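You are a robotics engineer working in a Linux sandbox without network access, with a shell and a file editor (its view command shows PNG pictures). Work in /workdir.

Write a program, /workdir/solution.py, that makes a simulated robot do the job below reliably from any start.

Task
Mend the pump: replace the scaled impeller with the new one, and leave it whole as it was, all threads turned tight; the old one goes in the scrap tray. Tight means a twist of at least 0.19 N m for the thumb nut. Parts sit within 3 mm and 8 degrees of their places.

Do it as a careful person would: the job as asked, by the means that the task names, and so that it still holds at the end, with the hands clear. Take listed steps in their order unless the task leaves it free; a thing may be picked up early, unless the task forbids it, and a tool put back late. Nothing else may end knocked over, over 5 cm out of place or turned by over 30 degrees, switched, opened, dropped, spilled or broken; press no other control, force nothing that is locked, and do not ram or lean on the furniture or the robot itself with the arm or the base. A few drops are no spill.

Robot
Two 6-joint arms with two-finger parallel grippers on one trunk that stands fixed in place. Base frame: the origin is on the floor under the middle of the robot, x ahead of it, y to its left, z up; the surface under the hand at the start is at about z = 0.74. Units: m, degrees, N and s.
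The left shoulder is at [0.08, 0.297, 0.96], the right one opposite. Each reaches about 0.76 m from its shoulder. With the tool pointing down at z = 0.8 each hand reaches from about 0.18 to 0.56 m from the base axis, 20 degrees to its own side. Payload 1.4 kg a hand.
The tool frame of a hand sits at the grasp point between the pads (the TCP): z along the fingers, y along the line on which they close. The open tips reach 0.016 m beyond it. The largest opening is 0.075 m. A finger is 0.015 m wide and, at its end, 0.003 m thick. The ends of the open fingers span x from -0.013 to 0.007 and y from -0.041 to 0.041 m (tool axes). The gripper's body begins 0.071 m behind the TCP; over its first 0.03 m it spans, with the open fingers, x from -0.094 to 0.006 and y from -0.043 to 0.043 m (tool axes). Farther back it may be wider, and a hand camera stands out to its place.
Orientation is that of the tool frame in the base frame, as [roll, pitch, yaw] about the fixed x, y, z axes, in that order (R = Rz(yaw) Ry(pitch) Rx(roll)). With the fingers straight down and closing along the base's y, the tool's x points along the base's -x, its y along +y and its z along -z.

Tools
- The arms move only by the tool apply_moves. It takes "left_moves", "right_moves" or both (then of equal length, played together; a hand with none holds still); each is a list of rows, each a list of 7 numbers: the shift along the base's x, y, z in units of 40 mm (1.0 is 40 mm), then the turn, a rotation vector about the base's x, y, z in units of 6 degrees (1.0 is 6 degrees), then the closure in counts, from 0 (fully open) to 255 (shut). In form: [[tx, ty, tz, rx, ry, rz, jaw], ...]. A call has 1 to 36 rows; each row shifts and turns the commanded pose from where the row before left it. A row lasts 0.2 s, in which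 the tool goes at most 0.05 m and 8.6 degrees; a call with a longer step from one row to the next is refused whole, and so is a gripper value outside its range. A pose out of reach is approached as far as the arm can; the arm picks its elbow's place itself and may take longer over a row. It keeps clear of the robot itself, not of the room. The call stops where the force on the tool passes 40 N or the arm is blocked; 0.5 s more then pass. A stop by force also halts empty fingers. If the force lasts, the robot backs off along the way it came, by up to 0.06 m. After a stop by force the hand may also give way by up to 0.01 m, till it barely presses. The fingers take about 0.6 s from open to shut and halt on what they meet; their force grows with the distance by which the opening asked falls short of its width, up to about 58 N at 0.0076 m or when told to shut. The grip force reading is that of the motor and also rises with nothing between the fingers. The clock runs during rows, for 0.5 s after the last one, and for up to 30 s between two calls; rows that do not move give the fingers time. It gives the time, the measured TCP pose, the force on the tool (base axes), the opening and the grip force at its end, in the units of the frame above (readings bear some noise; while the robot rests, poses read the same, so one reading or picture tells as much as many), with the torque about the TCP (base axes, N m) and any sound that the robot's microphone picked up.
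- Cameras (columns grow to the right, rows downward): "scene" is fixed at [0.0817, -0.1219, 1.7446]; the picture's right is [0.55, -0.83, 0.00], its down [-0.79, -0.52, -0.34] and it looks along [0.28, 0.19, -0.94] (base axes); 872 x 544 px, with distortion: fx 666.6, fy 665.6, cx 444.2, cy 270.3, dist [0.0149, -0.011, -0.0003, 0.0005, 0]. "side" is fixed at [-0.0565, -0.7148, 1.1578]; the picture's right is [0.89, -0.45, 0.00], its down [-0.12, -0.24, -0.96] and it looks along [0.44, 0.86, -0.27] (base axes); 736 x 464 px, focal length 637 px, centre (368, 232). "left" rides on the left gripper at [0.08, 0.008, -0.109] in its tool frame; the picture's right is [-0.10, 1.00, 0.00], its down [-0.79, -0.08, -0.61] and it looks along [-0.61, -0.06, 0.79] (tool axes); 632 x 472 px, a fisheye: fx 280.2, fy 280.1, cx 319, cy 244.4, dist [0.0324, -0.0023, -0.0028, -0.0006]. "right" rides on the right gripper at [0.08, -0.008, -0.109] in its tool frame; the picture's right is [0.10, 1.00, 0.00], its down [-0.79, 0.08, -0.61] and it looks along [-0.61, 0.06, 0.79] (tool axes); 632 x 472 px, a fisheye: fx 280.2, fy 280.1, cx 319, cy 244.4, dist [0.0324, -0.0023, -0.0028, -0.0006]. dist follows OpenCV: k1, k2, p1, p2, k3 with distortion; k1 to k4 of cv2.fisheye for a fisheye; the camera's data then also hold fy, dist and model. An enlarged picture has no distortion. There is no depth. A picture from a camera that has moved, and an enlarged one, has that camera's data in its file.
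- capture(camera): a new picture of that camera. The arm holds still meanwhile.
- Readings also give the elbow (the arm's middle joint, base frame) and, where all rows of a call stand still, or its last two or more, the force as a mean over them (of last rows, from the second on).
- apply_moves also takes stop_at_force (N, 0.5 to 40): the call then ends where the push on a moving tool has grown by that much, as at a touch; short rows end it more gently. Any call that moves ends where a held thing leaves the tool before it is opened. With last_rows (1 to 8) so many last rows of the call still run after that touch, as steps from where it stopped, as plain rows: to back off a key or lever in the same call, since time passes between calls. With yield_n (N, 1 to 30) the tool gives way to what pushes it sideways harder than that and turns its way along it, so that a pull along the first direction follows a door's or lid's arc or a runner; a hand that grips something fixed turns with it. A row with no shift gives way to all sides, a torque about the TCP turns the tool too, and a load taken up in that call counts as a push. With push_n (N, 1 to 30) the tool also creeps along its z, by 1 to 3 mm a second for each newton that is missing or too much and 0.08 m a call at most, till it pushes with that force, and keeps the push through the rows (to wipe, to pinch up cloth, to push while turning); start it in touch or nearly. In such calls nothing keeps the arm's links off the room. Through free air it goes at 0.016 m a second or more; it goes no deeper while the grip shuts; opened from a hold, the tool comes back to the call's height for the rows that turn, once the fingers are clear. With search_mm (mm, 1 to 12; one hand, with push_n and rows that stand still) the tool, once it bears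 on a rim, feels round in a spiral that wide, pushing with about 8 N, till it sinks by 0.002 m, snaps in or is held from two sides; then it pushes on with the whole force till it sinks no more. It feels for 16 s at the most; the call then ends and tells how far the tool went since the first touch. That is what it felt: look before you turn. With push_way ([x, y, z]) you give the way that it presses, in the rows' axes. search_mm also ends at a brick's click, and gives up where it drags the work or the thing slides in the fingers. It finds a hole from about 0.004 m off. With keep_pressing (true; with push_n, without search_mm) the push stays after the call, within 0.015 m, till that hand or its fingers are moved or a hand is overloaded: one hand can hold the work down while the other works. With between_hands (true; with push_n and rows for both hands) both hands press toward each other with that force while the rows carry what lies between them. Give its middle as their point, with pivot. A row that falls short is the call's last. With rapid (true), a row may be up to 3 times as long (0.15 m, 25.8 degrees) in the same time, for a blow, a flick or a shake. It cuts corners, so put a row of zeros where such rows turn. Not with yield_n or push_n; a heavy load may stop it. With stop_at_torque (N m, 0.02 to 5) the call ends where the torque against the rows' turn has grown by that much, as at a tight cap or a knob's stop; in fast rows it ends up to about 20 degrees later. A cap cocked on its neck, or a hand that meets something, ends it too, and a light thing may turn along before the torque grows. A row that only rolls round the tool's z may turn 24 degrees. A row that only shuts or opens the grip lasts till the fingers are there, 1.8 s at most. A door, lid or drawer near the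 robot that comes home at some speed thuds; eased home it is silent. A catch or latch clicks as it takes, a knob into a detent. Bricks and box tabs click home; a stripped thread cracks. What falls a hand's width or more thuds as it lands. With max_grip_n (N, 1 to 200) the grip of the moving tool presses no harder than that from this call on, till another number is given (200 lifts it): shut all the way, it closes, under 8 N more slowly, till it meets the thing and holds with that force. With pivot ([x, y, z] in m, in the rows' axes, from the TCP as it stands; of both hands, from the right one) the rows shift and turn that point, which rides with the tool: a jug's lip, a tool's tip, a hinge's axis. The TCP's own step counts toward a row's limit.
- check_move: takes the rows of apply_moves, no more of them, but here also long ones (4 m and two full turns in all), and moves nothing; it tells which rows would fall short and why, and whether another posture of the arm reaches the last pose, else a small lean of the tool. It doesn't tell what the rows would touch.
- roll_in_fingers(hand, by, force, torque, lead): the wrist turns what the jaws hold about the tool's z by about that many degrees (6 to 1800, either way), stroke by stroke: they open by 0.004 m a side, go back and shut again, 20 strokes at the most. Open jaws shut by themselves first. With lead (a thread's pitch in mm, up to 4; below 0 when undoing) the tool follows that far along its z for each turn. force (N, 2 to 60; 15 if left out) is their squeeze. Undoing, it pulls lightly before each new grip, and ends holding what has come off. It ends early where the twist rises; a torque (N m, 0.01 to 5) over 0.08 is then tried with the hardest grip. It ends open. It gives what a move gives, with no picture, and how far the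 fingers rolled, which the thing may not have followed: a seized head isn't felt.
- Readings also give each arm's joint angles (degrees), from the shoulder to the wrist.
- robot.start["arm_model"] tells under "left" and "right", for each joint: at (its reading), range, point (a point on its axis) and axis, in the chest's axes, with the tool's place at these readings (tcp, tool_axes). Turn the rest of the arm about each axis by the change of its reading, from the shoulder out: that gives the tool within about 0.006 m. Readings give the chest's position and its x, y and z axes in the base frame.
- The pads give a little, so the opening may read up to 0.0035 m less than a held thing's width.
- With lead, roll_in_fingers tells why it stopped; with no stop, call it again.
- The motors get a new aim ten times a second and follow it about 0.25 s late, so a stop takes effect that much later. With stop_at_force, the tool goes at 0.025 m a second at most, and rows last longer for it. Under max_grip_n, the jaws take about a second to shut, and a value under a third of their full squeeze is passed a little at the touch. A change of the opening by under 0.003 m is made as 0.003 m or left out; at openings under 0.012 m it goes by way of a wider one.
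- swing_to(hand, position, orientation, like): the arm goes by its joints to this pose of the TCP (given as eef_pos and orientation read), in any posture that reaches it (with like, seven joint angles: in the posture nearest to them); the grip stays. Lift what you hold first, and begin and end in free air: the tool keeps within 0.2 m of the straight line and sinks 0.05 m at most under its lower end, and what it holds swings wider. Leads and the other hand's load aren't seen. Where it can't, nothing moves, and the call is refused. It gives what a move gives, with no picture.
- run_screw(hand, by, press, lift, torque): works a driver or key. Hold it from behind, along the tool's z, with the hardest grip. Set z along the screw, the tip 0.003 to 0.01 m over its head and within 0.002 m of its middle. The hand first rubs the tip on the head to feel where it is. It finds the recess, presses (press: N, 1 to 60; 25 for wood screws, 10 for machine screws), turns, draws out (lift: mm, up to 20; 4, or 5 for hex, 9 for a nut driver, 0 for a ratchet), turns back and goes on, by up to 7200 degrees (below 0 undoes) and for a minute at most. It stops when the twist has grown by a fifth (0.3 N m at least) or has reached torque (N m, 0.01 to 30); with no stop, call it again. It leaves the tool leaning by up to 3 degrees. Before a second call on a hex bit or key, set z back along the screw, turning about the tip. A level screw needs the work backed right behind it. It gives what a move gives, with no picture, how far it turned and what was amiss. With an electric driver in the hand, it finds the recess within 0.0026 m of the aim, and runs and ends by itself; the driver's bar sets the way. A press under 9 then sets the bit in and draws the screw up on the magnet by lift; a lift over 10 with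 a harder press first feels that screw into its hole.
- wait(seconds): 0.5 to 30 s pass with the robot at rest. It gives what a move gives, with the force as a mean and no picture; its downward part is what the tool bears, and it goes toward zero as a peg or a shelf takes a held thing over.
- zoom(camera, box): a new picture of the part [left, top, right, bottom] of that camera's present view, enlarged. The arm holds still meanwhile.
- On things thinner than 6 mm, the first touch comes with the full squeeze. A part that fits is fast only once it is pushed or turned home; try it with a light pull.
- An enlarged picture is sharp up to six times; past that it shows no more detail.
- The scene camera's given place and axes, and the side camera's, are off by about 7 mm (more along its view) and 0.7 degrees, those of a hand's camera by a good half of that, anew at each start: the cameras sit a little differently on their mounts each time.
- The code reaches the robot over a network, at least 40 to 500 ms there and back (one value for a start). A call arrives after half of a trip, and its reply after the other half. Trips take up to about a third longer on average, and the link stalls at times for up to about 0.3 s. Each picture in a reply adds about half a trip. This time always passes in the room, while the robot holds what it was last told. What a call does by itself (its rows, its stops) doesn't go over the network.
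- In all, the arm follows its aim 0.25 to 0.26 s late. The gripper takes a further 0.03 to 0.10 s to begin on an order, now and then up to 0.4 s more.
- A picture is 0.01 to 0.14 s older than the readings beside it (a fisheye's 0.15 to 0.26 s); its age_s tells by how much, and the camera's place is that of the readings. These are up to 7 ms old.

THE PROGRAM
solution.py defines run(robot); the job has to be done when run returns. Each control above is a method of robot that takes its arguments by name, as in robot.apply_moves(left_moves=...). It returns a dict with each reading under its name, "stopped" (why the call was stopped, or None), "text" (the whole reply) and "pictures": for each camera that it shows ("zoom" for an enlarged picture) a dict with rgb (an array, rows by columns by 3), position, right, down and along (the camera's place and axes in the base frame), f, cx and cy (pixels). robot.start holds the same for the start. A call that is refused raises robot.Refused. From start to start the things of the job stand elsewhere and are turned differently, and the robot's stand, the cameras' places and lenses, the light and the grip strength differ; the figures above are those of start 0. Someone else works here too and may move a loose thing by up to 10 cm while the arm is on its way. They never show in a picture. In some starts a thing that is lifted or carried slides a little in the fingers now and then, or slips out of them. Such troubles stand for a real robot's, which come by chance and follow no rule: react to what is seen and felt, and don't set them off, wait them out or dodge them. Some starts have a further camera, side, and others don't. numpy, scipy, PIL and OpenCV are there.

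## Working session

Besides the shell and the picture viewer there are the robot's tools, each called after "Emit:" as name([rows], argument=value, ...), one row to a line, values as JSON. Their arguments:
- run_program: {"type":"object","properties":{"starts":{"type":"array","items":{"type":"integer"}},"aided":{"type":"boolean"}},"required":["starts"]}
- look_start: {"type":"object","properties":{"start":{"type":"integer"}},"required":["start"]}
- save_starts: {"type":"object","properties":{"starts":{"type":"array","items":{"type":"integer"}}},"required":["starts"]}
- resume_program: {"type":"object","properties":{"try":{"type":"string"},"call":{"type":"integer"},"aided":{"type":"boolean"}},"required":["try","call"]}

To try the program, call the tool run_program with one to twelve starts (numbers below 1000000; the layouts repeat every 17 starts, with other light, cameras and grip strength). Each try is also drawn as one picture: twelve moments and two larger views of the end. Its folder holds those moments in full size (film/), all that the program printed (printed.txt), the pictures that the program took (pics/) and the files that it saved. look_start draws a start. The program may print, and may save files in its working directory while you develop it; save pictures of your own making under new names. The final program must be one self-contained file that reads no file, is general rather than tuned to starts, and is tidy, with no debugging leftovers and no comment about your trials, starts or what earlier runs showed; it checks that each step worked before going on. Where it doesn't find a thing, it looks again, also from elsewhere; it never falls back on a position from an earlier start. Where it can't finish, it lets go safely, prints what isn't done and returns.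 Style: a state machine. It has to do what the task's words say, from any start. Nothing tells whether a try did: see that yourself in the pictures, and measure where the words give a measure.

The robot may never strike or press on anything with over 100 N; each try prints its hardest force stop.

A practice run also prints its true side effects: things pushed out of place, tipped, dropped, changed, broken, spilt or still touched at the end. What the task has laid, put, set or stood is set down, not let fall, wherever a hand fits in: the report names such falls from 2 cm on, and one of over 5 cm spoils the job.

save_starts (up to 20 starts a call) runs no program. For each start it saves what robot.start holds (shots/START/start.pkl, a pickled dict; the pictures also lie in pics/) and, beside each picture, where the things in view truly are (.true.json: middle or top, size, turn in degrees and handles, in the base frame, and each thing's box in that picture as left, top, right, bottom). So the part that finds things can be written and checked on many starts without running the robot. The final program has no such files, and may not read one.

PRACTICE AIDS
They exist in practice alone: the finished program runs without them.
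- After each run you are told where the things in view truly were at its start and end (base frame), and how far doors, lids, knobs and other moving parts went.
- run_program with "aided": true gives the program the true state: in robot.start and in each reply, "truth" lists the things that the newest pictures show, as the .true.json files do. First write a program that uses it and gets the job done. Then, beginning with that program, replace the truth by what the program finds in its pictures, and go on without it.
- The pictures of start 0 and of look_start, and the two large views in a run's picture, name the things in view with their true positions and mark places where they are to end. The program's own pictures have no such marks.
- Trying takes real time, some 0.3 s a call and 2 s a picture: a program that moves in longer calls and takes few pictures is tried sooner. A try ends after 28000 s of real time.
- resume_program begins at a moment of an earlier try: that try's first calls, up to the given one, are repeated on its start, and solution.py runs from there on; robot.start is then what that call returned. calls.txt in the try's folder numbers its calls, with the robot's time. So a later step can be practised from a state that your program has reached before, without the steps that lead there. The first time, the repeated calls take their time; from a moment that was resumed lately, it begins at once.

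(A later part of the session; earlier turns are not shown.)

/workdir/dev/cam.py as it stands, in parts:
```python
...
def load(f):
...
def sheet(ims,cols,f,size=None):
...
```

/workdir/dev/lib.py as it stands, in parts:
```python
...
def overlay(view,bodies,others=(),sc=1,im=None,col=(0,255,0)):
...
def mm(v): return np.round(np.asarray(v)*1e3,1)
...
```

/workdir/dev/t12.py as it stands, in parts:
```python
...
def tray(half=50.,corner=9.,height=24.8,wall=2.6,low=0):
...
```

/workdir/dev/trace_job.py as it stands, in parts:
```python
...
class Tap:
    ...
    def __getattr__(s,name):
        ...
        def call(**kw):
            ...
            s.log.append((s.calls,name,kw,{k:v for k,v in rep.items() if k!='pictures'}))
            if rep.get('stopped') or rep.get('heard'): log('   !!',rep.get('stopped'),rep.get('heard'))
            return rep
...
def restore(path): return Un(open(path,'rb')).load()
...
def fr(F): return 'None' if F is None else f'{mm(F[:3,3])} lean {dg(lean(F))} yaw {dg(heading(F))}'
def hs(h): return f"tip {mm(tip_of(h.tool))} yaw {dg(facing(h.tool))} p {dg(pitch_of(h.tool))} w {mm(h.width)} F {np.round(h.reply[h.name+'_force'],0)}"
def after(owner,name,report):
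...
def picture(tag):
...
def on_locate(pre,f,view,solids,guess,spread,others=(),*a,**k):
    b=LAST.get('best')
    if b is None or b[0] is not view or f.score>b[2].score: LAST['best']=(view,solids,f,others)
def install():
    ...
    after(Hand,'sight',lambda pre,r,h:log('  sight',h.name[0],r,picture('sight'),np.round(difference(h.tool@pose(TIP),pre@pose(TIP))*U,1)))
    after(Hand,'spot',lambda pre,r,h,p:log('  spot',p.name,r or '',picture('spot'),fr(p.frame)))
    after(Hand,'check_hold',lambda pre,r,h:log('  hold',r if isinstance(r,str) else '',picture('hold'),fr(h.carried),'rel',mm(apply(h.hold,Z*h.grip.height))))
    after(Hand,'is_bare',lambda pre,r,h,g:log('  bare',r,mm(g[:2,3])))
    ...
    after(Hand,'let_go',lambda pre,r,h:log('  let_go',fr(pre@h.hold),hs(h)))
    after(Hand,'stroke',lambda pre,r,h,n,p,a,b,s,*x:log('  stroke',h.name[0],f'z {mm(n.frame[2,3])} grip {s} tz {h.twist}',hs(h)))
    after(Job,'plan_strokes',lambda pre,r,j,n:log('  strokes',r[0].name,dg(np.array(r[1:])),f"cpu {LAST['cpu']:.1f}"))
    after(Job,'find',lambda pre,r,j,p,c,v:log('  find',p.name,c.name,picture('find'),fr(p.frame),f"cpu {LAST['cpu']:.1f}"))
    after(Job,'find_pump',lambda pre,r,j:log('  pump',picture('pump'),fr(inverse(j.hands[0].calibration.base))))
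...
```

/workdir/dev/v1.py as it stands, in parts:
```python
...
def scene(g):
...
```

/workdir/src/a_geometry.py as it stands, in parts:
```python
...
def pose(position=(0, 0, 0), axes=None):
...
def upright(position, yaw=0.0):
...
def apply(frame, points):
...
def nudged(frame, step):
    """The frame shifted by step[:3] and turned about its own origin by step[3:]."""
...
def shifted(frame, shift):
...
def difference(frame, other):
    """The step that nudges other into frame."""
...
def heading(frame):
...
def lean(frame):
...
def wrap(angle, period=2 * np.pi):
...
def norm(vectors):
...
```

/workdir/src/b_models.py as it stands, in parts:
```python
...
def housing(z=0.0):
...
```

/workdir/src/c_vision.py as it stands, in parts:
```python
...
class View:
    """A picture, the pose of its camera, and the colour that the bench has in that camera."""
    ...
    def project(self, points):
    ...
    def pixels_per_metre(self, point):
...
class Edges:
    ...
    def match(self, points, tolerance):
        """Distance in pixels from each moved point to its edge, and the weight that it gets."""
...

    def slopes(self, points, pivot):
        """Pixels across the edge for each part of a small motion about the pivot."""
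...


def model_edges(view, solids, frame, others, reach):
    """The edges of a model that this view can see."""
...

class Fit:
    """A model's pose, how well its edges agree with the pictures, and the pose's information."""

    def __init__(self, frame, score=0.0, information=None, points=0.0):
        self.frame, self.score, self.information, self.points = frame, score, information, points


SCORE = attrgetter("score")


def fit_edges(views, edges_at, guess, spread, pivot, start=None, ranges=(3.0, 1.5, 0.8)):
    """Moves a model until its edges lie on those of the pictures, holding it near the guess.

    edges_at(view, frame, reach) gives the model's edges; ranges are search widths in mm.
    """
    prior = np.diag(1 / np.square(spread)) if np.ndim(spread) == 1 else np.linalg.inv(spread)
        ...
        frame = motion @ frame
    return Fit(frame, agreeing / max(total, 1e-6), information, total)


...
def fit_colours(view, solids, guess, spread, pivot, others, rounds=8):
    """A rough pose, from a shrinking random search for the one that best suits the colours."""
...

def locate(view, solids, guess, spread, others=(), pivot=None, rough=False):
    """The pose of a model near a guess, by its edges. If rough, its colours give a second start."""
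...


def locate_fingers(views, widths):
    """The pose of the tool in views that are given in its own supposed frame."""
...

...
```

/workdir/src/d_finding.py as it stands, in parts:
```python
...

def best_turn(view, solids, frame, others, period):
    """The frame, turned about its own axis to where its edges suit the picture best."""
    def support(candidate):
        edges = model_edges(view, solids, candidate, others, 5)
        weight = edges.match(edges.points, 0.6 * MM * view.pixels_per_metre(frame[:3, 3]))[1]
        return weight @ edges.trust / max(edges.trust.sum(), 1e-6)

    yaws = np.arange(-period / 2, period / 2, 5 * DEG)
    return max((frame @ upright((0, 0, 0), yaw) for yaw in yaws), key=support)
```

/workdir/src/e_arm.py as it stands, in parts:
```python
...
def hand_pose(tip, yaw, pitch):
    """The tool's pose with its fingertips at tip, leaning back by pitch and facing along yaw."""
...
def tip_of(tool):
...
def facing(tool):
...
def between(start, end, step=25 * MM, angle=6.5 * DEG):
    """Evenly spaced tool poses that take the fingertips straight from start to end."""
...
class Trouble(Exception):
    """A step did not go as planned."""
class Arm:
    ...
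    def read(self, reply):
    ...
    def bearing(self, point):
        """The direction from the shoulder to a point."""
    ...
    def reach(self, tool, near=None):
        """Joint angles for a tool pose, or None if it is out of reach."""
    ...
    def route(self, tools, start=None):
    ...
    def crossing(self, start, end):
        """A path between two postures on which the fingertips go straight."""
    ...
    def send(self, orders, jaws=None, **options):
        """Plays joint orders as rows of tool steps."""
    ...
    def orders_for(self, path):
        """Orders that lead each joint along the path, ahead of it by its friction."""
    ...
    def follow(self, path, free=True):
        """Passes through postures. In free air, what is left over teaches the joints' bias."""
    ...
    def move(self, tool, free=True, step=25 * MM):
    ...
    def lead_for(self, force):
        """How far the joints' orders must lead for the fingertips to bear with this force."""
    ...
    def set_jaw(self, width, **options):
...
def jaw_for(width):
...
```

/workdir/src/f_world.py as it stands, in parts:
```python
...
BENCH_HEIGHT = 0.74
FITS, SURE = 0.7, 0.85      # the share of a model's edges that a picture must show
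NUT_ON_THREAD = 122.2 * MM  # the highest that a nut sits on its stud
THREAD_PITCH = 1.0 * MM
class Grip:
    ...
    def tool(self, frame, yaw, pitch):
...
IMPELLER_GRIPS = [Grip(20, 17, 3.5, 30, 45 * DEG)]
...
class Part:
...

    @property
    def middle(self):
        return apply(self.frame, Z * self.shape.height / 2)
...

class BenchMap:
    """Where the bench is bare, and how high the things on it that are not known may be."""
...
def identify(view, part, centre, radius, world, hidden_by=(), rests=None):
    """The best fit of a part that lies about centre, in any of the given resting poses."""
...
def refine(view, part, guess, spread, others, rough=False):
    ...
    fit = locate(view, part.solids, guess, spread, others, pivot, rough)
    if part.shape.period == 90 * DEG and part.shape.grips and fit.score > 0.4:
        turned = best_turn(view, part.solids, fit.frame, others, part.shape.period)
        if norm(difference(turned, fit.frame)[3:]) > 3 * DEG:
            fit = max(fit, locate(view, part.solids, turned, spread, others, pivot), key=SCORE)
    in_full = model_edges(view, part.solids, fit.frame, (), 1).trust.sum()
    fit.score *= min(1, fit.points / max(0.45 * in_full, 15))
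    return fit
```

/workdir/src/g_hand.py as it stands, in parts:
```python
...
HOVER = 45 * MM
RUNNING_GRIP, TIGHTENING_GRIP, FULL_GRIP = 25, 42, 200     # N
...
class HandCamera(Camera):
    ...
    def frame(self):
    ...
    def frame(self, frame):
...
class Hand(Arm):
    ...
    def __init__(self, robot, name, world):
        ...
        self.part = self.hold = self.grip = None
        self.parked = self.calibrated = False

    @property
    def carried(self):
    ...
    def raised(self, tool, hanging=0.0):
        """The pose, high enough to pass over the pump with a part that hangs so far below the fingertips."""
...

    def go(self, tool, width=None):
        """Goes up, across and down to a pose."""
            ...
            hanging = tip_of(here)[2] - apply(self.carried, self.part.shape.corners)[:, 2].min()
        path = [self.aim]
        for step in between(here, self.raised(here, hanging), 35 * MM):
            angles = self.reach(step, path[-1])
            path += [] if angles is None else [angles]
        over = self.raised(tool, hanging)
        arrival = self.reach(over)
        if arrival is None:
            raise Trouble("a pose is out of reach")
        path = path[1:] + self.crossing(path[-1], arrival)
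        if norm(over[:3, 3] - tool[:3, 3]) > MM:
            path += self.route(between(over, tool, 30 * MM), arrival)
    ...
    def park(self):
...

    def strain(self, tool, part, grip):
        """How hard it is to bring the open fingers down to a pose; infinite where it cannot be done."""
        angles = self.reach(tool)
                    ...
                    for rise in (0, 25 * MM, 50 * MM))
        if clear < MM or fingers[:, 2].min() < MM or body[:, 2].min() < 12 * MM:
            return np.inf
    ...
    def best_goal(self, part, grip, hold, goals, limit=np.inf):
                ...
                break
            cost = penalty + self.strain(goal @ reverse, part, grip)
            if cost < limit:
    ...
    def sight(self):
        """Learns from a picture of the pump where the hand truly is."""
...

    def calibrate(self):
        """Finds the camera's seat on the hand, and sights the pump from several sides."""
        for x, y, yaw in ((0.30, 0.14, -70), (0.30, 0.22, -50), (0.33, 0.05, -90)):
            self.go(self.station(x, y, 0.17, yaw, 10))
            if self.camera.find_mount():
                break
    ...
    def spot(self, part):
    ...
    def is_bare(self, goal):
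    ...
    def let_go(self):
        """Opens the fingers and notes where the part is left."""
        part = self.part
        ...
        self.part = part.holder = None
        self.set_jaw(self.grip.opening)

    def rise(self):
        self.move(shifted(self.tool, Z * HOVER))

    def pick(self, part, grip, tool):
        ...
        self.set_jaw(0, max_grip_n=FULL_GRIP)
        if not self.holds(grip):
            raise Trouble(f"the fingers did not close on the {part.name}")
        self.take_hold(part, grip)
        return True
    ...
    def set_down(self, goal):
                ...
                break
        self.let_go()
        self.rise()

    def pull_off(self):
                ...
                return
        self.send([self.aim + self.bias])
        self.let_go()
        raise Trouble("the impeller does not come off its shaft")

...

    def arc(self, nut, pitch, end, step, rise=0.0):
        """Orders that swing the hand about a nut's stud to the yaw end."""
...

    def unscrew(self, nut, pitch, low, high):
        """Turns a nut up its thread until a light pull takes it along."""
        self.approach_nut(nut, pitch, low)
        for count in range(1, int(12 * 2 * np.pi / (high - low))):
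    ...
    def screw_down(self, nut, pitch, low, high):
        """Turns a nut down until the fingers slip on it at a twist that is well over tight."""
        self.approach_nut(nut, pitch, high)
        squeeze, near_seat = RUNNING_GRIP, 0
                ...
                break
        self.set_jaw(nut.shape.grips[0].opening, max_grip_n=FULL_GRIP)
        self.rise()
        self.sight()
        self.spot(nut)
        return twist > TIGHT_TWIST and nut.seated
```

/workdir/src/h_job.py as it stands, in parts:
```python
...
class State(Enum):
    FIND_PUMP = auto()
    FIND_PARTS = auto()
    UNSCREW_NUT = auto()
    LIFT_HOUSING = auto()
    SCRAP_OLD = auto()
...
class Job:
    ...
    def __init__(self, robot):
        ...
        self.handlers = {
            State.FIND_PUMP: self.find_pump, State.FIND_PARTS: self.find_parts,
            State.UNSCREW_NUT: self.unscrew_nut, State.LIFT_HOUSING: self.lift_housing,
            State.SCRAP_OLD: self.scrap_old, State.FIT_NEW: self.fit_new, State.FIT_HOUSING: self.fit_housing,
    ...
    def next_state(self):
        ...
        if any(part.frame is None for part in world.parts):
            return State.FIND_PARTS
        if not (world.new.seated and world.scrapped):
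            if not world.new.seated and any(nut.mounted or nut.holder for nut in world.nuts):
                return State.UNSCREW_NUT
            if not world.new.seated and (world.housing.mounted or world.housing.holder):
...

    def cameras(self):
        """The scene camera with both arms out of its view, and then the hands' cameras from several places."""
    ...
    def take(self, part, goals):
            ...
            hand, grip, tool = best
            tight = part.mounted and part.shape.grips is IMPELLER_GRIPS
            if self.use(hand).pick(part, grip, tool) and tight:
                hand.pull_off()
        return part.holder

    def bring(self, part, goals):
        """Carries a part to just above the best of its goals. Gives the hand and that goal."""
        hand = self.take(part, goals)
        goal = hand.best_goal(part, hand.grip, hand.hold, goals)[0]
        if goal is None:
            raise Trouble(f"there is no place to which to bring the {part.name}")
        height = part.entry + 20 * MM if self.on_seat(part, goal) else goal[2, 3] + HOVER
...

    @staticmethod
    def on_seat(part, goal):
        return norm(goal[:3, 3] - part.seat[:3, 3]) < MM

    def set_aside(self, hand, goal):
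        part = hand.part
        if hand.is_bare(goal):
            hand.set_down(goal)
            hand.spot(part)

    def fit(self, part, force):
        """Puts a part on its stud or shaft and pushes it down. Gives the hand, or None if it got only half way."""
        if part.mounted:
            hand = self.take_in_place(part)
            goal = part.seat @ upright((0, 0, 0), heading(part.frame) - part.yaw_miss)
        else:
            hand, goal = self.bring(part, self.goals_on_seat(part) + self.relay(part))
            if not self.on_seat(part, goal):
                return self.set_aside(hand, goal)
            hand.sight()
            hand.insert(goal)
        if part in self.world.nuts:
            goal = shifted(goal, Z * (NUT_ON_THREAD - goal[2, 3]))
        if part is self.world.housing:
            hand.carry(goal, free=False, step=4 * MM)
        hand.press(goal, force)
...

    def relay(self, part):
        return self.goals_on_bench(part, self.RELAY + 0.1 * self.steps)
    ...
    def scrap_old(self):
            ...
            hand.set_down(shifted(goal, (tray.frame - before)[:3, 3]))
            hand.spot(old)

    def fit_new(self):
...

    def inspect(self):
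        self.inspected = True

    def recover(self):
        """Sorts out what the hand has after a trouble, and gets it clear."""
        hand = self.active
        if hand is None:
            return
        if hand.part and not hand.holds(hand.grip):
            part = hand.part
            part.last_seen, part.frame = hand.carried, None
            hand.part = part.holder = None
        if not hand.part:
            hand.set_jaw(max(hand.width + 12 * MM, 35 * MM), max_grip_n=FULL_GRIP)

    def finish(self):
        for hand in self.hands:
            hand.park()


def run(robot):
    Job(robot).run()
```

View /tmp/s.png

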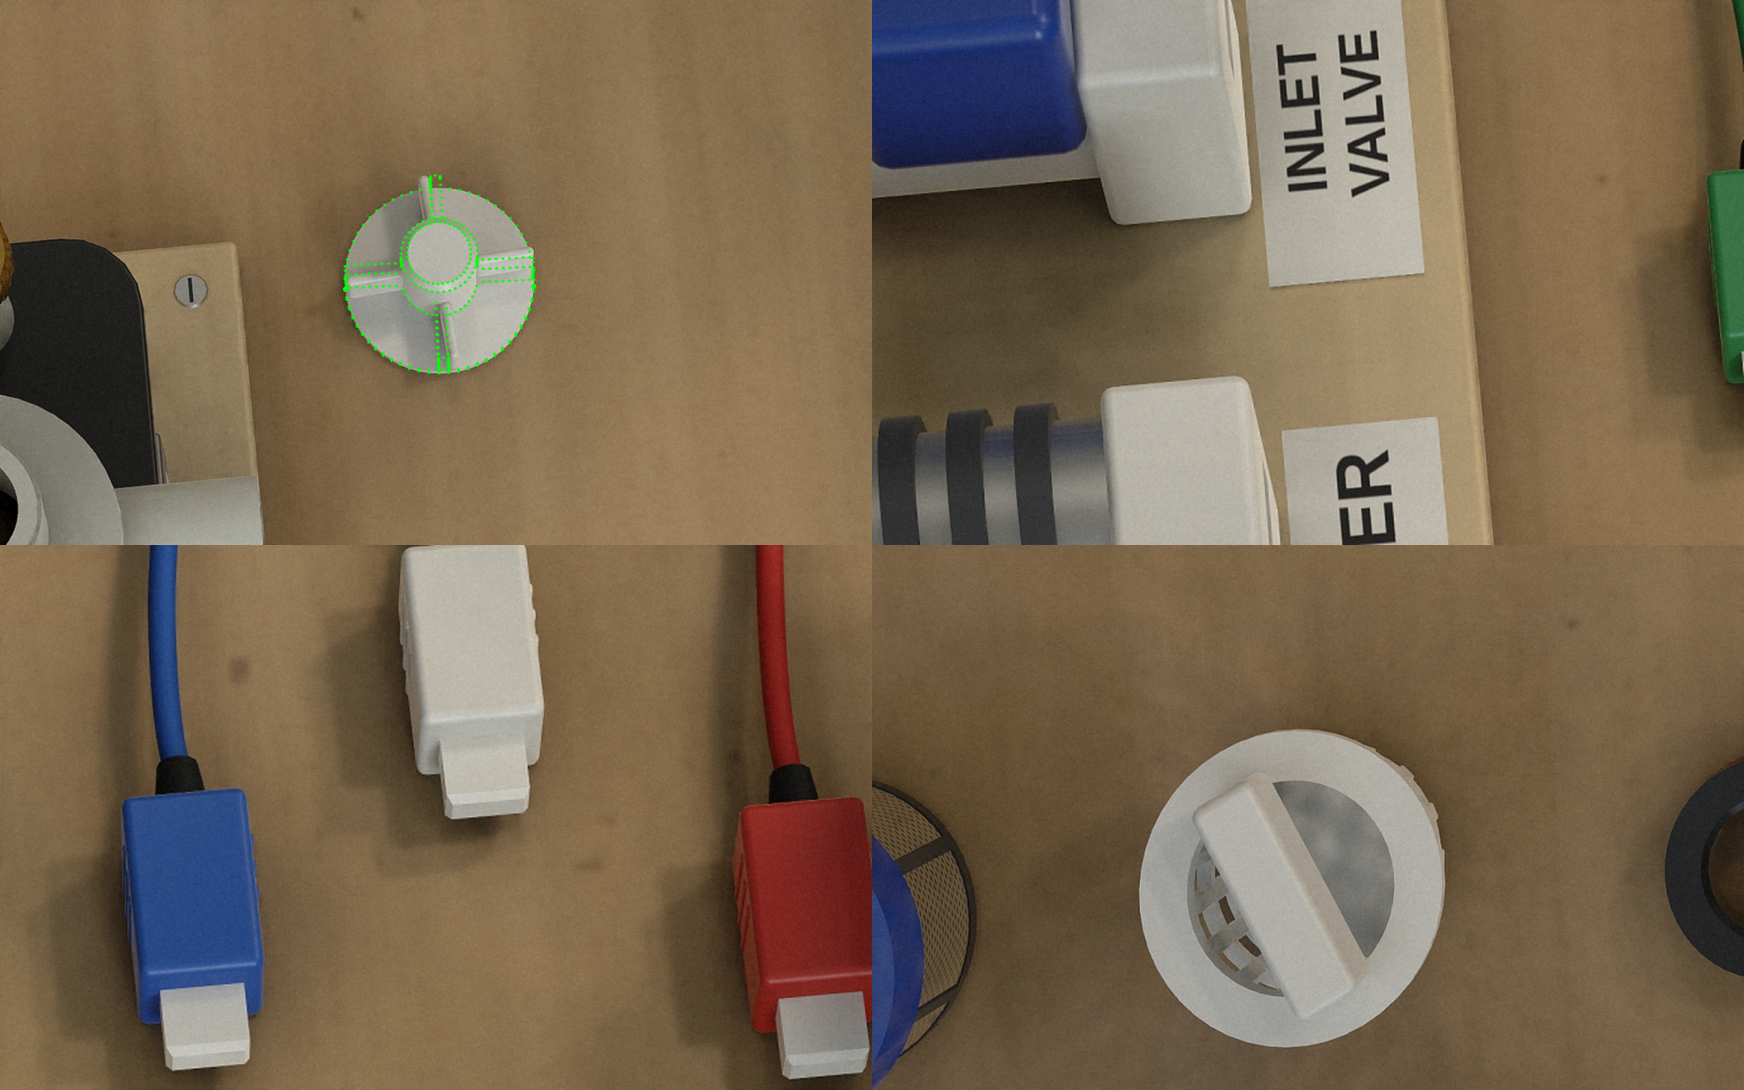

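```bash
cd /workdir; python - <<'E'
import re
def sub(f,a,b):
    s=open(f).read(); assert s.count(a)==1,(f,a,s.count(a)); open(f,'w').write(s.replace(a,b))
sub('src/f_world.py','''    if part.shape.period == 90 * DEG and part.shape.grips and fit.score > 0.4:
        turned = best_turn(view, part.solids, fit.frame, others, part.shape.period)
        if norm(difference(turned, fit.frame)[3:]) > 3 * DEG:
            fit = max(fit, locate(view, part.solids, turned, spread, others, pivot), key=SCORE)
''','''    if part.shape.period == 90 * DEG and fit.score > 0.35:
        turned = best_turn(view, part.solids, fit.frame, others, part.shape.period)
        for yaw in (0, -5 * DEG, 5 * DEG):
            if fit.score < 0.97:
                start = turned @ upright((0, 0, 0), yaw)
                fit = max(fit, locate(view, part.solids, start, spread, others, pivot), key=SCORE)
''')
sub('src/g_hand.py','''        path = [self.aim]
        for step in between(here, self.raised(here, hanging), 35 * MM):
            angles = self.reach(step, path[-1])
            path += [] if angles is None else [angles]
        over = self.raised(tool, hanging)
        arrival = self.reach(over)
        if arrival is None:
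            raise Trouble("a pose is out of reach")
        path = path[1:] + self.crossing(path[-1], arrival)
''','''        path = self.ascent(here, self.raised(here, hanging))
        over = self.raised(tool, hanging)
        arrival = self.reach(over)
        if arrival is None:
            raise Trouble("a pose is out of reach")
        path += self.crossing(path[-1], arrival)
''')
sub('src/g_hand.py','''    def go(self, tool, width=None):''','''    def ascent(self, here, top):
        """A path straight up. Where the arm's reach demands it, the hand turns to an easier pose on the way."""
        tip = tip_of(top)
        easy = difference(hand_pose(tip, self.bearing(tip), 40 * DEG), top)[3:]
        for share in (0, 0.25, 0.5, 0.75, 1):
            end = nudged(top @ pose(TIP), np.r_[0, 0, 0, share * easy]) @ pose(-TIP)
            if share == 1 or self.reach(end, self.aim) is not None:
                return self.route(between(here, end, 35 * MM))

    def go(self, tool, width=None):''')
sub('src/g_hand.py','''    def strain(self, tool, part, grip):
        """How hard it is to bring the open fingers down to a pose; infinite where it cannot be done."""''','''    def strain(self, tool, part, grip, floor=MM):
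        """How hard it is to bring the open fingers down to a pose; infinite where it cannot be done."""''')
sub('src/g_hand.py','''fingers[:, 2].min() < MM or''','''fingers[:, 2].min() < floor or''')
sub('src/g_hand.py','''            cost = penalty + self.strain(goal @ reverse, part, grip)''','''            cost = penalty + self.strain(goal @ reverse, part, grip, -6 * MM)''')
E
cat > /tmp/a.py <<'E'
import sys; sys.path.insert(0,'/workdir/dev')
from trace_job import *
job=restore(glob.glob('/workdir/runs/022_start3/ck/02_*')[0]); w=job.world
part=w.new
z=View(load(f'/workdir/runs/022_start3/pics/008_zoom.png'),job.scene.frame,job.scene.bench)
t=time.process_time(); f=identify(z,part,part.frame[:3,3],20*MM,w); print(f.score,fr(f.frame),time.process_time()-t)
job=restore(glob.glob('/workdir/runs/022_start1/ck/01_*')[0]); w=job.world; part=w.tray
z=View(load('/workdir/runs/022_start1/pics/007_zoom.png'),job.scene.frame,job.scene.bench)
t=time.process_time(); f=identify(z,part,np.array([.0312,.148,0]),44*MM,w); print(f.score,fr(f.frame),time.process_time()-t)
E
python /tmp/a.py; sed -n 70,200p runs/022_start1/dev.txt; python - <<'E'
import pickle
L=pickle.load(open('/workdir/runs/022_start1/calls.pkl','rb'))
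for c,n,kw,r in L[42:50]:
    print(c,n,{k:(len(v) if isinstance(v,list) else v) for k,v in kw.items()},r.get('t'),r.get('right_eef_pos'),r.get('right_joint angles'))
E
```

```text
0.8498367791077258 [-100.   -74.7   -2.3] lean 0.2 yaw -2.9 10.458661189
0.9924487594390508 [ 30.  147.6  -2.6] lean 2.6 yaw 70.0 1.2014827670000017
43 zoom {'camera': 'right', 'box': 4} None None None
44 apply_moves {'right_moves': 2} 71.0 [0.4559, -0.0425, 0.8742] [36.8, 47.4, 0.0, 61.3, 69.9, 115.2, 89.7]
45 apply_moves {'right_moves': 4, 'rapid': True, 'max_grip_n': 200} 72.7 [0.4568, -0.0423, 0.8719] [36.8, 47.4, 0.0, 61.7, 69.3, 115.2, 89.9]
46 apply_moves {'right_moves': 11, 'rapid': True} 75.6 [0.4609, -0.0544, 0.8723] [27.9, 47.7, 0.0, 61.0, 70.3, 65.3, -88.5]
47 apply_moves {'right_moves': 12, 'rapid': True, 'max_grip_n': 200} 80.0 [0.4561, -0.0419, 0.8753] [36.9, 47.1, 0.0, 61.4, 69.8, 115.2, 89.9]
48 apply_moves {'right_moves': 11, 'rapid': True} 83.0 [0.4606, -0.0532, 0.8747] [27.9, 47.4, 0.0, 61.1, 70.4, 64.8, -88.9]
49 apply_moves {'right_moves': 12, 'rapid': True, 'max_grip_n': 200} 87.3 [0.456, -0.0417, 0.8752] [36.9, 46.8, 0.0, 62.1, 69.2, 115.3, 89.8]
50 apply_moves {'right_moves': 11, 'rapid': True} 90.3 [0.4605, -0.0529, 0.8751] [27.9, 47.3, 0.0, 61.2, 70.4, 64.9, -88.9]
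```

```bash
cd /workdir; cat > /tmp/a.py <<'E'
import sys; sys.path.insert(0,'/workdir/dev')
from trace_job import *
job=restore(glob.glob('/workdir/runs/022_start3/ck/02_*')[0]); w=job.world
part=w.new
z=View(load(f'/workdir/runs/022_start3/pics/008_zoom.png'),job.scene.frame,job.scene.bench)
sp=np.r_[4*MM,4*MM,2*MM,4*DEG,4*DEG,10*DEG]; ims=[]
for y in (-6,0,3,6,9,12):
    g=part.frame@upright((0,0,0),y*DEG)
    f=locate(z,part.solids,g,sp); f2=fit_edges([z],lambda _,fr_,reach: model_edges(z,part.solids,fr_,(),reach),g,sp,g[:3,3],g,(1.2,.7))
    print(y,round(f.score,2),fr(f.frame),'|',round(f2.score,2),fr(f2.frame))
    ims.append(overlay(z,[(part.solids,f2.frame)],sc=3)[480:1180,980:1680])
sheet(ims[1:4:2],2,'/tmp/s.png')
E
python /tmp/a.py
```

```text
-6 0.8 [-100.   -74.8   -2.6] lean 0.1 yaw 83.6 | 0.78 [-100.   -74.8   -2.7] lean 0.1 yaw 81.1
0 0.84 [-100.   -74.8   -2.7] lean 0.2 yaw 87.0 | 0.84 [-100.   -74.8   -2.7] lean 0.2 yaw 87.0
3 0.83 [-100.   -74.8   -2.6] lean 0.1 yaw 93.2 | 0.77 [-100.   -74.8   -2.6] lean 0.2 yaw 89.3
6 0.83 [-100.   -74.8   -2.6] lean 0.1 yaw 93.2 | 0.83 [-100.   -74.8   -2.6] lean 0.1 yaw 93.2
9 0.84 [-100.   -74.8   -2.6] lean 0.1 yaw 93.3 | 0.82 [-100.   -74.8   -2.5] lean 0.1 yaw 94.6
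12 0.85 [-100.   -74.8   -2.6] lean 0.1 yaw 93.8 | 0.74 [-100.   -74.9   -2.9] lean 0.1 yaw 99.9
```

View /tmp/s.png

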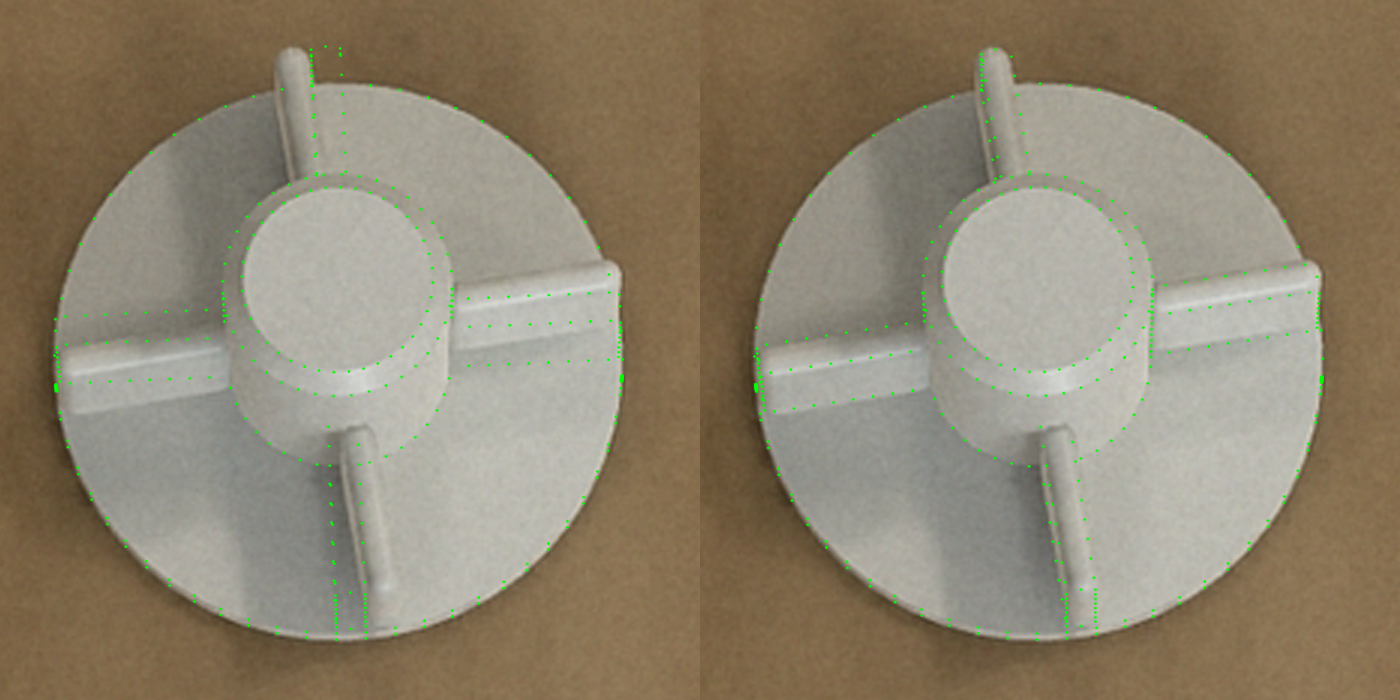

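```bash
cd /workdir; python - <<'E'
import json,glob
t=json.load(open(glob.glob(f'/workdir/shots/3/pics/*scene.true.json')[0]))
L=t if isinstance(t,list) else t.get('things',t)
for x in L:
    if any(k in x['name'] for k in ('impeller','nut','housing','tray','pump')): print(x)
E
cat > /tmp/a.py <<'E'
import sys; sys.path.insert(0,'/workdir/dev')
from trace_job import *
job=restore(glob.glob('/workdir/runs/022_start3/ck/02_*')[0]); w=job.world
part=w.new
z=View(load(f'/workdir/runs/022_start3/pics/008_zoom.png'),job.scene.frame,job.scene.bench)
ppm=z.pixels_per_metre(part.frame[:3,3])
for y in range(-8,20,2):
    g=part.frame@upright((0,0,0),y*DEG)
    e=model_edges(z,part.solids,g,(),5); r=[]
    for tol in (.6,.3):
        r.append(e.match(e.points,tol*MM*ppm)[1]@e.trust/e.trust.sum())
    for tol in (.5,.25):
        for p in (1,.5):
            r.append(((e.strength/25)**p*np.exp(-.5*(e.offsets/(tol*MM*ppm))**2)).max(axis=1)@e.trust/e.trust.sum())
    print(y,np.round(r,3))
E
python /tmp/a.py | sed 's/ \+/ /g'
```

```text
{'name': 'new impeller', 'centre': [0.36, -0.129, 0.752], 'size': [0.043, 0.043, 0.024], 'yaw': -86.0, 'tilt': 0, 'foot_top_z': [0.74, 0.764], 'box': [430, 198, 461, 231]}
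{'name': 'pump housing', 'centre': [0.446, -0.055, 0.851], 'size': [0.126, 0.086, 0.062], 'yaw': -90.0, 'tilt': 0, 'foot_top_z': [0.82, 0.882], 'box': [343, 218, 417, 314]}
{'name': 'thumb nut', 'centre': [0.46, -0.001, 0.864], 'size': [0.026, 0.026, 0.016], 'yaw': -90.0, 'tilt': 0, 'foot_top_z': [0.856, 0.871], 'box': [360, 289, 383, 313]}
{'name': 'thumb nut', 'centre': [0.46, -0.109, 0.864], 'size': [0.026, 0.026, 0.016], 'yaw': -90.0, 'tilt': 0, 'foot_top_z': [0.856, 0.871], 'box': [352, 201, 375, 224]}
{'name': 'scaled impeller', 'centre': [0.46, -0.055, 0.839], 'size': [0.043, 0.043, 0.024], 'yaw': -90.0, 'tilt': 0, 'foot_top_z': [0.827, 0.851], 'box': [359, 249, 376, 263]}
{'name': 'pump scrap', 'top': [0.46, 0.113, 0.744], 'size': [0.094, 0.094], 'yaw': -92.0}
{'name': 'scrap tray', 'centre': [0.46, 0.113, 0.752], 'size': [0.1, 0.1, 0.025], 'yaw': -92.0, 'tilt': 0, 'foot_top_z': [0.74, 0.765], 'box': [346, 359, 427, 442]}
-8 [0.66 0.55 0.67 0.73 0.59 0.64]
-6 [0.66 0.55 0.68 0.73 0.6 0.65]
-4 [0.67 0.56 0.68 0.74 0.61 0.66]
-2 [0.68 0.57 0.68 0.74 0.61 0.66]
0 [0.72 0.6 0.69 0.76 0.63 0.69]
2 [0.69 0.57 0.7 0.76 0.62 0.67]
4 [0.68 0.56 0.72 0.78 0.63 0.67]
6 [0.72 0.59 0.75 0.81 0.66 0.71]
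8 [0.71 0.58 0.74 0.8 0.64 0.7 ]
10 [0.67 0.55 0.69 0.75 0.6 0.65]
12 [0.64 0.53 0.66 0.72 0.57 0.62]
14 [0.64 0.53 0.64 0.7 0.56 0.61]
16 [0.65 0.55 0.63 0.7 0.56 0.62]
18 [0.64 0.54 0.62 0.69 0.56 0.61]
```

```bash
cd /workdir; cat > dev/ed.py <<'E'
def sub(f,a,b,n=1):
    f='/workdir/src/'+f if '/' not in f else f
    s=open(f).read(); assert s.count(a)==n or (n==0 and s.count(a)),(f,a,s.count(a)); open(f,'w').write(s.replace(a,b))
def cut(f,a,b,new):
    """replace from the start of a up to (not including) b"""
    f='/workdir/src/'+f if '/' not in f else f
    s=open(f).read(); assert s.count(a)==1,(f,a,s.count(a)); i=s.index(a); j=len(s) if b is None else s.index(b,i+1); open(f,'w').write(s[:i]+new+s[j:])
E
python - <<'E'
import sys; sys.path.insert(0,'dev')
from ed import *
sub('c_vision.py','''    def slopes(self, points, pivot):''','''    def contrast(self, points):
        """How strong the picture's edges are within half a millimetre of the moved points: 0 to 1."""
        if not len(points):
            return 0.0
        moved = ((self.view.project(points) - self.pixels) * self.across).sum(axis=1)
        tolerance = max(0.5 * MM * self.view.pixels_per_metre(points.mean(axis=0)), 1)
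        near = np.exp(-0.5 * ((self.offsets - moved[:, None]) / tolerance) ** 2)
        return (self.strength / 25 * near).max(axis=1) @ self.trust / self.trust.sum()

    def slopes(self, points, pivot):''')
cut('c_vision.py','class Fit:','def fit_edges','''class Fit:
    """A model's pose and that pose's information.

    score is the share of the model's edges that the pictures show; merit also counts their contrast.
    """

    def __init__(self, frame, score=0.0, merit=0.0, information=None, points=0.0):
        self.frame, self.score, self.merit = frame, score, merit
        self.information, self.points = information, points


MERIT = attrgetter("merit")


''')
sub('c_vision.py','''    return Fit(frame, agreeing / max(total, 1e-6), information, total)''','''    score = agreeing / max(total, 1e-6)
    return Fit(frame, score, score + found[0].contrast(apply(motion, found[0].points)), information, total)''')
cut('c_vision.py','def locate(view','def locate_fingers','''def locate(view, solids, guess, spread, others=(), pivot=None, rough=False, start=None):
    """The pose of a model near a guess, by its edges.

    If rough, its colours give a second start. A start that is given is taken to be close.
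    """
    pivot = guess[:3, 3] if pivot is None else pivot
    ranges = (3.0, 2.0, 1.2, 0.7) if start is None else (1.2, 0.7)
    starts = [start] + ([fit_colours(view, solids, guess, spread, pivot, others)] if rough else [])
    return max((fit_edges([view], lambda _, frame, reach: model_edges(view, solids, frame, others, reach),
                          guess, spread, pivot, start, ranges) for start in starts), key=MERIT)


''')
cut('d_finding.py','def best_turn',None,'''def best_turn(view, solids, frame, others, period):
    """The frame, turned about its own axis to where its edges suit the picture best."""
    def contrast(candidate):
        edges = model_edges(view, solids, candidate, others, 6)
        return edges.contrast(edges.points)

    yaws = np.arange(-period / 2, period / 2, 3 * DEG)
    return max((frame @ upright((0, 0, 0), yaw) for yaw in yaws), key=contrast)
''')
cut('f_world.py','    if part.shape.period == 90 * DEG and fit','    in_full','''    if part.shape.period == 90 * DEG and fit.score > 0.35:
        turned = best_turn(view, part.solids, fit.frame, others, part.shape.period)
        fit = max(fit, locate(view, part.solids, turned, spread, others, pivot, start=turned),
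                  locate(view, part.solids, turned, spread, others, pivot), key=MERIT)
''')
sub('f_world.py','''    fit.score *= min(1, fit.points / max(0.45 * in_full, 15))
''','''    share = min(1, fit.points / max(0.45 * in_full, 15))
    fit.score, fit.merit = fit.score * share, fit.merit * share
''')
for f in ('f_world.py','g_hand.py','h_job.py'): sub(f,'key=SCORE','key=MERIT',0)
sub('f_world.py','FITS, SURE = 0.7, 0.85 ','FITS, SURE = 0.7, 0.82 ')
E
cat > /tmp/a.py <<'E'
import sys; sys.path.insert(0,'/workdir/dev')
from trace_job import *
job=restore(glob.glob('/workdir/runs/022_start3/ck/02_*')[0]); w=job.world
part=w.new
z=View(load(f'/workdir/runs/022_start3/pics/008_zoom.png'),job.scene.frame,job.scene.bench)
t=time.process_time(); f=identify(z,part,part.frame[:3,3],20*MM,w); print(f.score,f.merit,fr(f.frame),time.process_time()-t)
job=restore(glob.glob('/workdir/runs/022_start1/ck/01_*')[0]); w=job.world; part=w.tray
z=View(load('/workdir/runs/022_start1/pics/007_zoom.png'),job.scene.frame,job.scene.bench)
t=time.process_time(); f=identify(z,part,np.array([.0312,.148,0]),44*MM,w); print(f.score,f.merit,fr(f.frame),time.process_time()-t)
E
python /tmp/a.py
```

```text
0.8389296956977964 1.5940963348377326 [-100.   -74.7   -2.2] lean 0.1 yaw 3.2 2.2826189809999997
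0.9920159680638723 1.586116637963777 [ 30.  147.7  -2.6] lean 2.8 yaw 70.0 1.4223765719999997
```

```bash
cd /workdir; python - <<'E'
import sys; sys.path.insert(0,'dev')
from ed import *
cut('g_hand.py','    def arc(self','    def unscrew(','''    def on_nut(self, nut, yaw, pitch, rise=0.0):
        """The tool's pose for turning a nut."""
        return nut.shape.grips[0].tool(pose(np.r_[nut.seat[:2, 3], nut.frame[2, 3] + rise]), yaw, pitch)

    def arc(self, nut, pitch, end, step, rise=0.0):
        """Orders that swing the hand about a nut's stud to the yaw end."""
        start = facing(self.tool)
        count = int(abs(end - start) / step) + 1
        return self.orders_for(self.route([
            shifted(self.on_nut(nut, start + share * (end - start), pitch, rise * share), self.drift)
            for share in np.arange(1, count + 1) / count]))

    def swing(self, nut, pitch, yaw):
        """Opens the fingers and swings them round a nut. What they miss it by is allowed for from then on."""
        self.jaw = jaw_for(nut.shape.grips[0].opening)
        self.send([self.ordered] + self.arc(nut, pitch, yaw, 20 * DEG), rapid=True)
        target = self.on_nut(nut, yaw, pitch)
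        miss = tip_of(target) - tip_of(self.tool)
        self.drift = np.clip(self.drift + 0.6 * miss, -6 * MM, 6 * MM)
        if norm(miss) > 3 * MM:
            self.move(shifted(target, self.drift), free=False)

    def stroke(self, nut, pitch, first, last, squeeze, push=0.0):
        """Swings to the yaw first, grips the nut and turns it to the yaw last."""
        self.swing(nut, pitch, first)
        rise = np.clip(nut.frame[2, 3] + (last - first) / (2 * np.pi) * THREAD_PITCH,
                       nut.seat[2, 3], NUT_ON_THREAD) - nut.frame[2, 3]
        orders = [order + self.lead_for(-Z * push) for order in self.arc(nut, pitch, last, 17 * DEG, rise)]
        self.jaw = jaw_for(0)
        self.send([self.ordered] + orders, rapid=True, max_grip_n=squeeze)
        if not self.holds(nut.shape.grips[0]):
            nut.frame = None
            raise Trouble("the fingers did not close on the thumb nut")
        nut.frame = shifted(nut.frame, Z * rise)

    def approach_nut(self, nut, pitch, yaw):
        self.go(self.on_nut(nut, yaw, pitch, 25 * MM), nut.shape.grips[0].opening)
        self.sight()
        self.spot(nut)
        if not nut.mounted:
            raise Trouble("the thumb nut is not on its stud")
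        self.move(self.on_nut(nut, yaw, pitch))
        self.drift = np.zeros(3)

''')
sub('g_hand.py','self.approach_nut(nut, pitch, low)','self.approach_nut(nut, pitch, (low + high) / 2)')
sub('g_hand.py','self.approach_nut(nut, pitch, high)','self.approach_nut(nut, pitch, (low + high) / 2)')
sub('g_hand.py','''        self.set_jaw(nut.shape.grips[0].opening, max_grip_n=FULL_GRIP)
        self.rise()
        self.sight()
        self.spot(nut)
''','''        self.swing(nut, pitch, (low + high) / 2)
        self.look_back(nut)
''')
sub('g_hand.py','''    def rise(self):
        self.move(shifted(self.tool, Z * HOVER))
''','''    def look_back(self, part):
        """Rises from a part and checks how it was left."""
        self.follow(self.ascent(self.tool, shifted(self.tool, Z * HOVER)))
        if part.mounted:
            self.sight()
        self.spot(part)
''')
sub('g_hand.py','''        self.let_go()
        self.rise()
''','''        self.look_back(self.let_go())
''')
sub('g_hand.py','''        """Opens the fingers and notes where the part is left."""''','''        """Opens the fingers, notes where the part is left, and gives that part."""''')
sub('g_hand.py','''        self.set_jaw(self.grip.opening)
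''','''        self.set_jaw(self.grip.opening)
        return part
''')
sub('g_hand.py','''        if not self.holds(grip):
            raise Trouble(f"the fingers did not close on the {part.name}")''','''        if not self.holds(grip):
            part.frame = None
            raise Trouble(f"the fingers did not close on the {part.name}")''')
sub('g_hand.py','''        self.parked = self.calibrated = False
''','''        self.parked = self.calibrated = False
        self.drift = np.zeros(3)
''')
sub('g_hand.py','''        self.send([self.aim + self.bias])
        self.let_go()
        raise Trouble("the impeller does not''','''        self.send([self.aim + self.bias])
        raise Trouble("the impeller does not''')
cut('f_world.py','    @property\n    def mounted','class BenchMap','''    def is_on(self, frame):
        """Whether the part would be on its stud or shaft if it lay so."""
        offset = difference(frame, self.seat)
        return (norm(offset[:2]) < 4 * MM and -5 * MM < offset[2] and frame[2, 3] < self.entry + 2 * MM
                and lean(frame) < 10 * DEG and (not self.shape.period or abs(self.yaw_miss(frame)) < 10 * DEG))

    def yaw_miss(self, frame):
        return wrap(heading(frame), self.shape.period)

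    @property
    def mounted(self):
        return self.frame is not None and self.seat is not None and not self.holder and self.is_on(self.frame)

    @property
    def seated(self):
        return self.mounted and self.frame[2, 3] < self.seat[2, 3] + 1.5 * MM


''')
f='h_job.py'
sub(f,'''    FIND_PARTS = auto()
''','''    FIND_PARTS = auto()
    CALIBRATE = auto()
''')
sub(f,'''State.FIND_PARTS: self.find_parts,
''','''State.FIND_PARTS: self.find_parts, State.CALIBRATE: self.calibrate,
''')
sub(f,'''            return State.FIND_PARTS
''','''            return State.FIND_PARTS
        if not all(hand.calibrated for hand in self.hands):
            return State.CALIBRATE
''')
sub(f,'''    def cameras(self):''','''    def calibrate(self):
        for hand in self.hands:
            self.use(hand)

    def cameras(self):''')
sub(f,'''            tight = part.mounted and part.shape.grips is IMPELLER_GRIPS
            if self.use(hand).pick(part, grip, tool) and tight:
                hand.pull_off()
''','''            self.use(hand).pick(part, grip, tool)
''')
sub(f,'''        hand = self.take(part, goals)
        goal =''','''        hand = self.take(part, goals)
        if part.shape.grips is IMPELLER_GRIPS and part.is_on(hand.carried):
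            hand.pull_off()
        goal =''')
cut(f,'    def set_aside','    def relay','''    @staticmethod
    def set_aside(hand, goal):
        if hand.is_bare(goal):
            hand.set_down(goal)

    def fit(self, part, force):
        """Puts a part on its stud or shaft and pushes it down, unless it must first be put down on the way."""
        if part.mounted:
            goal = part.seat @ upright((0, 0, 0), heading(part.frame) - part.yaw_miss(part.frame))
            hand = self.take(part, [(0, goal)])
        else:
            hand, goal = self.bring(part, self.goals_on_seat(part) + self.relay(part))
            if not self.on_seat(part, goal):
                self.set_aside(hand, goal)
                return
            hand.sight()
            hand.insert(goal)
        if part in self.world.nuts:
            goal = shifted(goal, Z * (NUT_ON_THREAD - goal[2, 3]))
        if part is self.world.housing:
            hand.carry(goal, free=False, step=4 * MM)
        hand.press(goal, force)
        hand.look_back(hand.let_go())

''')
sub(f,'''            return self.set_aside(hand, goal)
        before''','''            self.set_aside(hand, goal)
            return
        before''')
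sub(f,'''            hand.spot(old)
''','')
cut(f,'    def inspect','def run(robot)','''    def inspect(self):
        """Has the tray and the old impeller found anew, now that the hands are done."""
        self.world.old.frame = self.world.tray.frame = None
        self.inspected = True

    def recover(self):
        """Sorts out what the hand has after a trouble."""
        hand = self.active
        if hand is None:
            return
        part = hand.part
        if part and not hand.holds(hand.grip):
            part.last_seen, part.frame = hand.carried, None
            hand.part = part.holder = None
        if not hand.part:
            hand.set_jaw(max(hand.width + 12 * MM, 35 * MM), max_grip_n=FULL_GRIP)
        elif part.is_on(hand.carried):
            hand.look_back(hand.let_go())

    def finish(self):
        """Puts down what is still held, takes the hands away and tells what is not done."""
        for hand in self.hands:
            for _ in range(3):
                try:
                    if hand.part:
                        self.set_aside(*self.bring(hand.part, self.goals_on_bench(hand.part)))
                    if not hand.part:
                        hand.park()
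                except (Trouble, self.robot.Refused):
                    self.active = hand
                    self.recover()
        world = self.world
        for done, what in ((world.scrapped, "the scaled impeller is not in the scrap tray"),
                           (world.new.seated, "the new impeller is not on its shaft"),
                           (world.housing.seated, "the housing is not in its place"),
                           (all(nut.seated for nut in world.nuts) and not self.to_tighten,
                            "the thumb nuts are not both tight")):
            if not done:
                print(f"Not done: {what}.")


''')
# trace: truth logging in aided runs
t='/workdir/dev/trace_job.py'
sub(t,'''            if rep.get('stopped')''','''            for x in rep.get('truth') or []: TRUTH[x['name'],x['centre'][1]>0 if 0 else 0]=x if 'centre' in x else None
            if rep.get('truth'): LAST['truth']=rep['truth']
            if rep.get('stopped')''')
sub(t,'''            for x in rep.get('truth') or []: TRUTH[x['name'],x['centre'][1]>0 if 0 else 0]=x if 'centre' in x else None
''','')
sub(t,'''def hs(h)''','''def truth(part,F):
    """true place of the thing nearest to F, in the pump frame"""
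    L=[x for x in LAST.get('truth',[]) if 'centre' in x and x['name'].split()[-1]==part.name.split()[-1] and (part.name==x['name'] or 'impeller' not in part.name)]
    if not L: return ''
    o=LAST.setdefault('origin',None)
    if o is None:
        c=next((x['centre'] for x in TAP.start.get('truth',[]) if x['name']=='scaled impeller'),None)
        if c is None: return ''
        o=LAST['origin']=np.array([c[0],c[1],.74])
    ref=np.zeros(3) if F is None else F[:3,3]
    x=min(L,key=lambda x:norm(x['centre']-o-ref)); c=x['centre']-o
    return f" TRUE {mm(np.r_[c[:2],x['foot_top_z'][0]-.74])} tilt {x.get('tilt')} yaw {x['yaw']+90}"
def hs(h)''')
sub(t,"picture('spot'),fr(p.frame)))","picture('spot'),fr(p.frame),truth(p,p.frame)))")
sub(t,"mm(apply(h.hold,Z*h.grip.height))))","mm(apply(h.hold,Z*h.grip.height)),truth(h.part,h.carried)))")
sub(t,"picture('find'),fr(p.frame),f","picture('find'),fr(p.frame),truth(p,p.frame),f")
sub(t,"f.score>b[2].score","f.merit>b[2].merit")
sub(t,"tz {h.twist}',hs(h))","tz {h.twist} drift {mm(h.drift)}',hs(h))")
E
python dev/build.py dev; python -c "
import sys; sys.path.insert(0,'dev'); import trace_job; trace_job.install()"
```

```text
(no output)
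```

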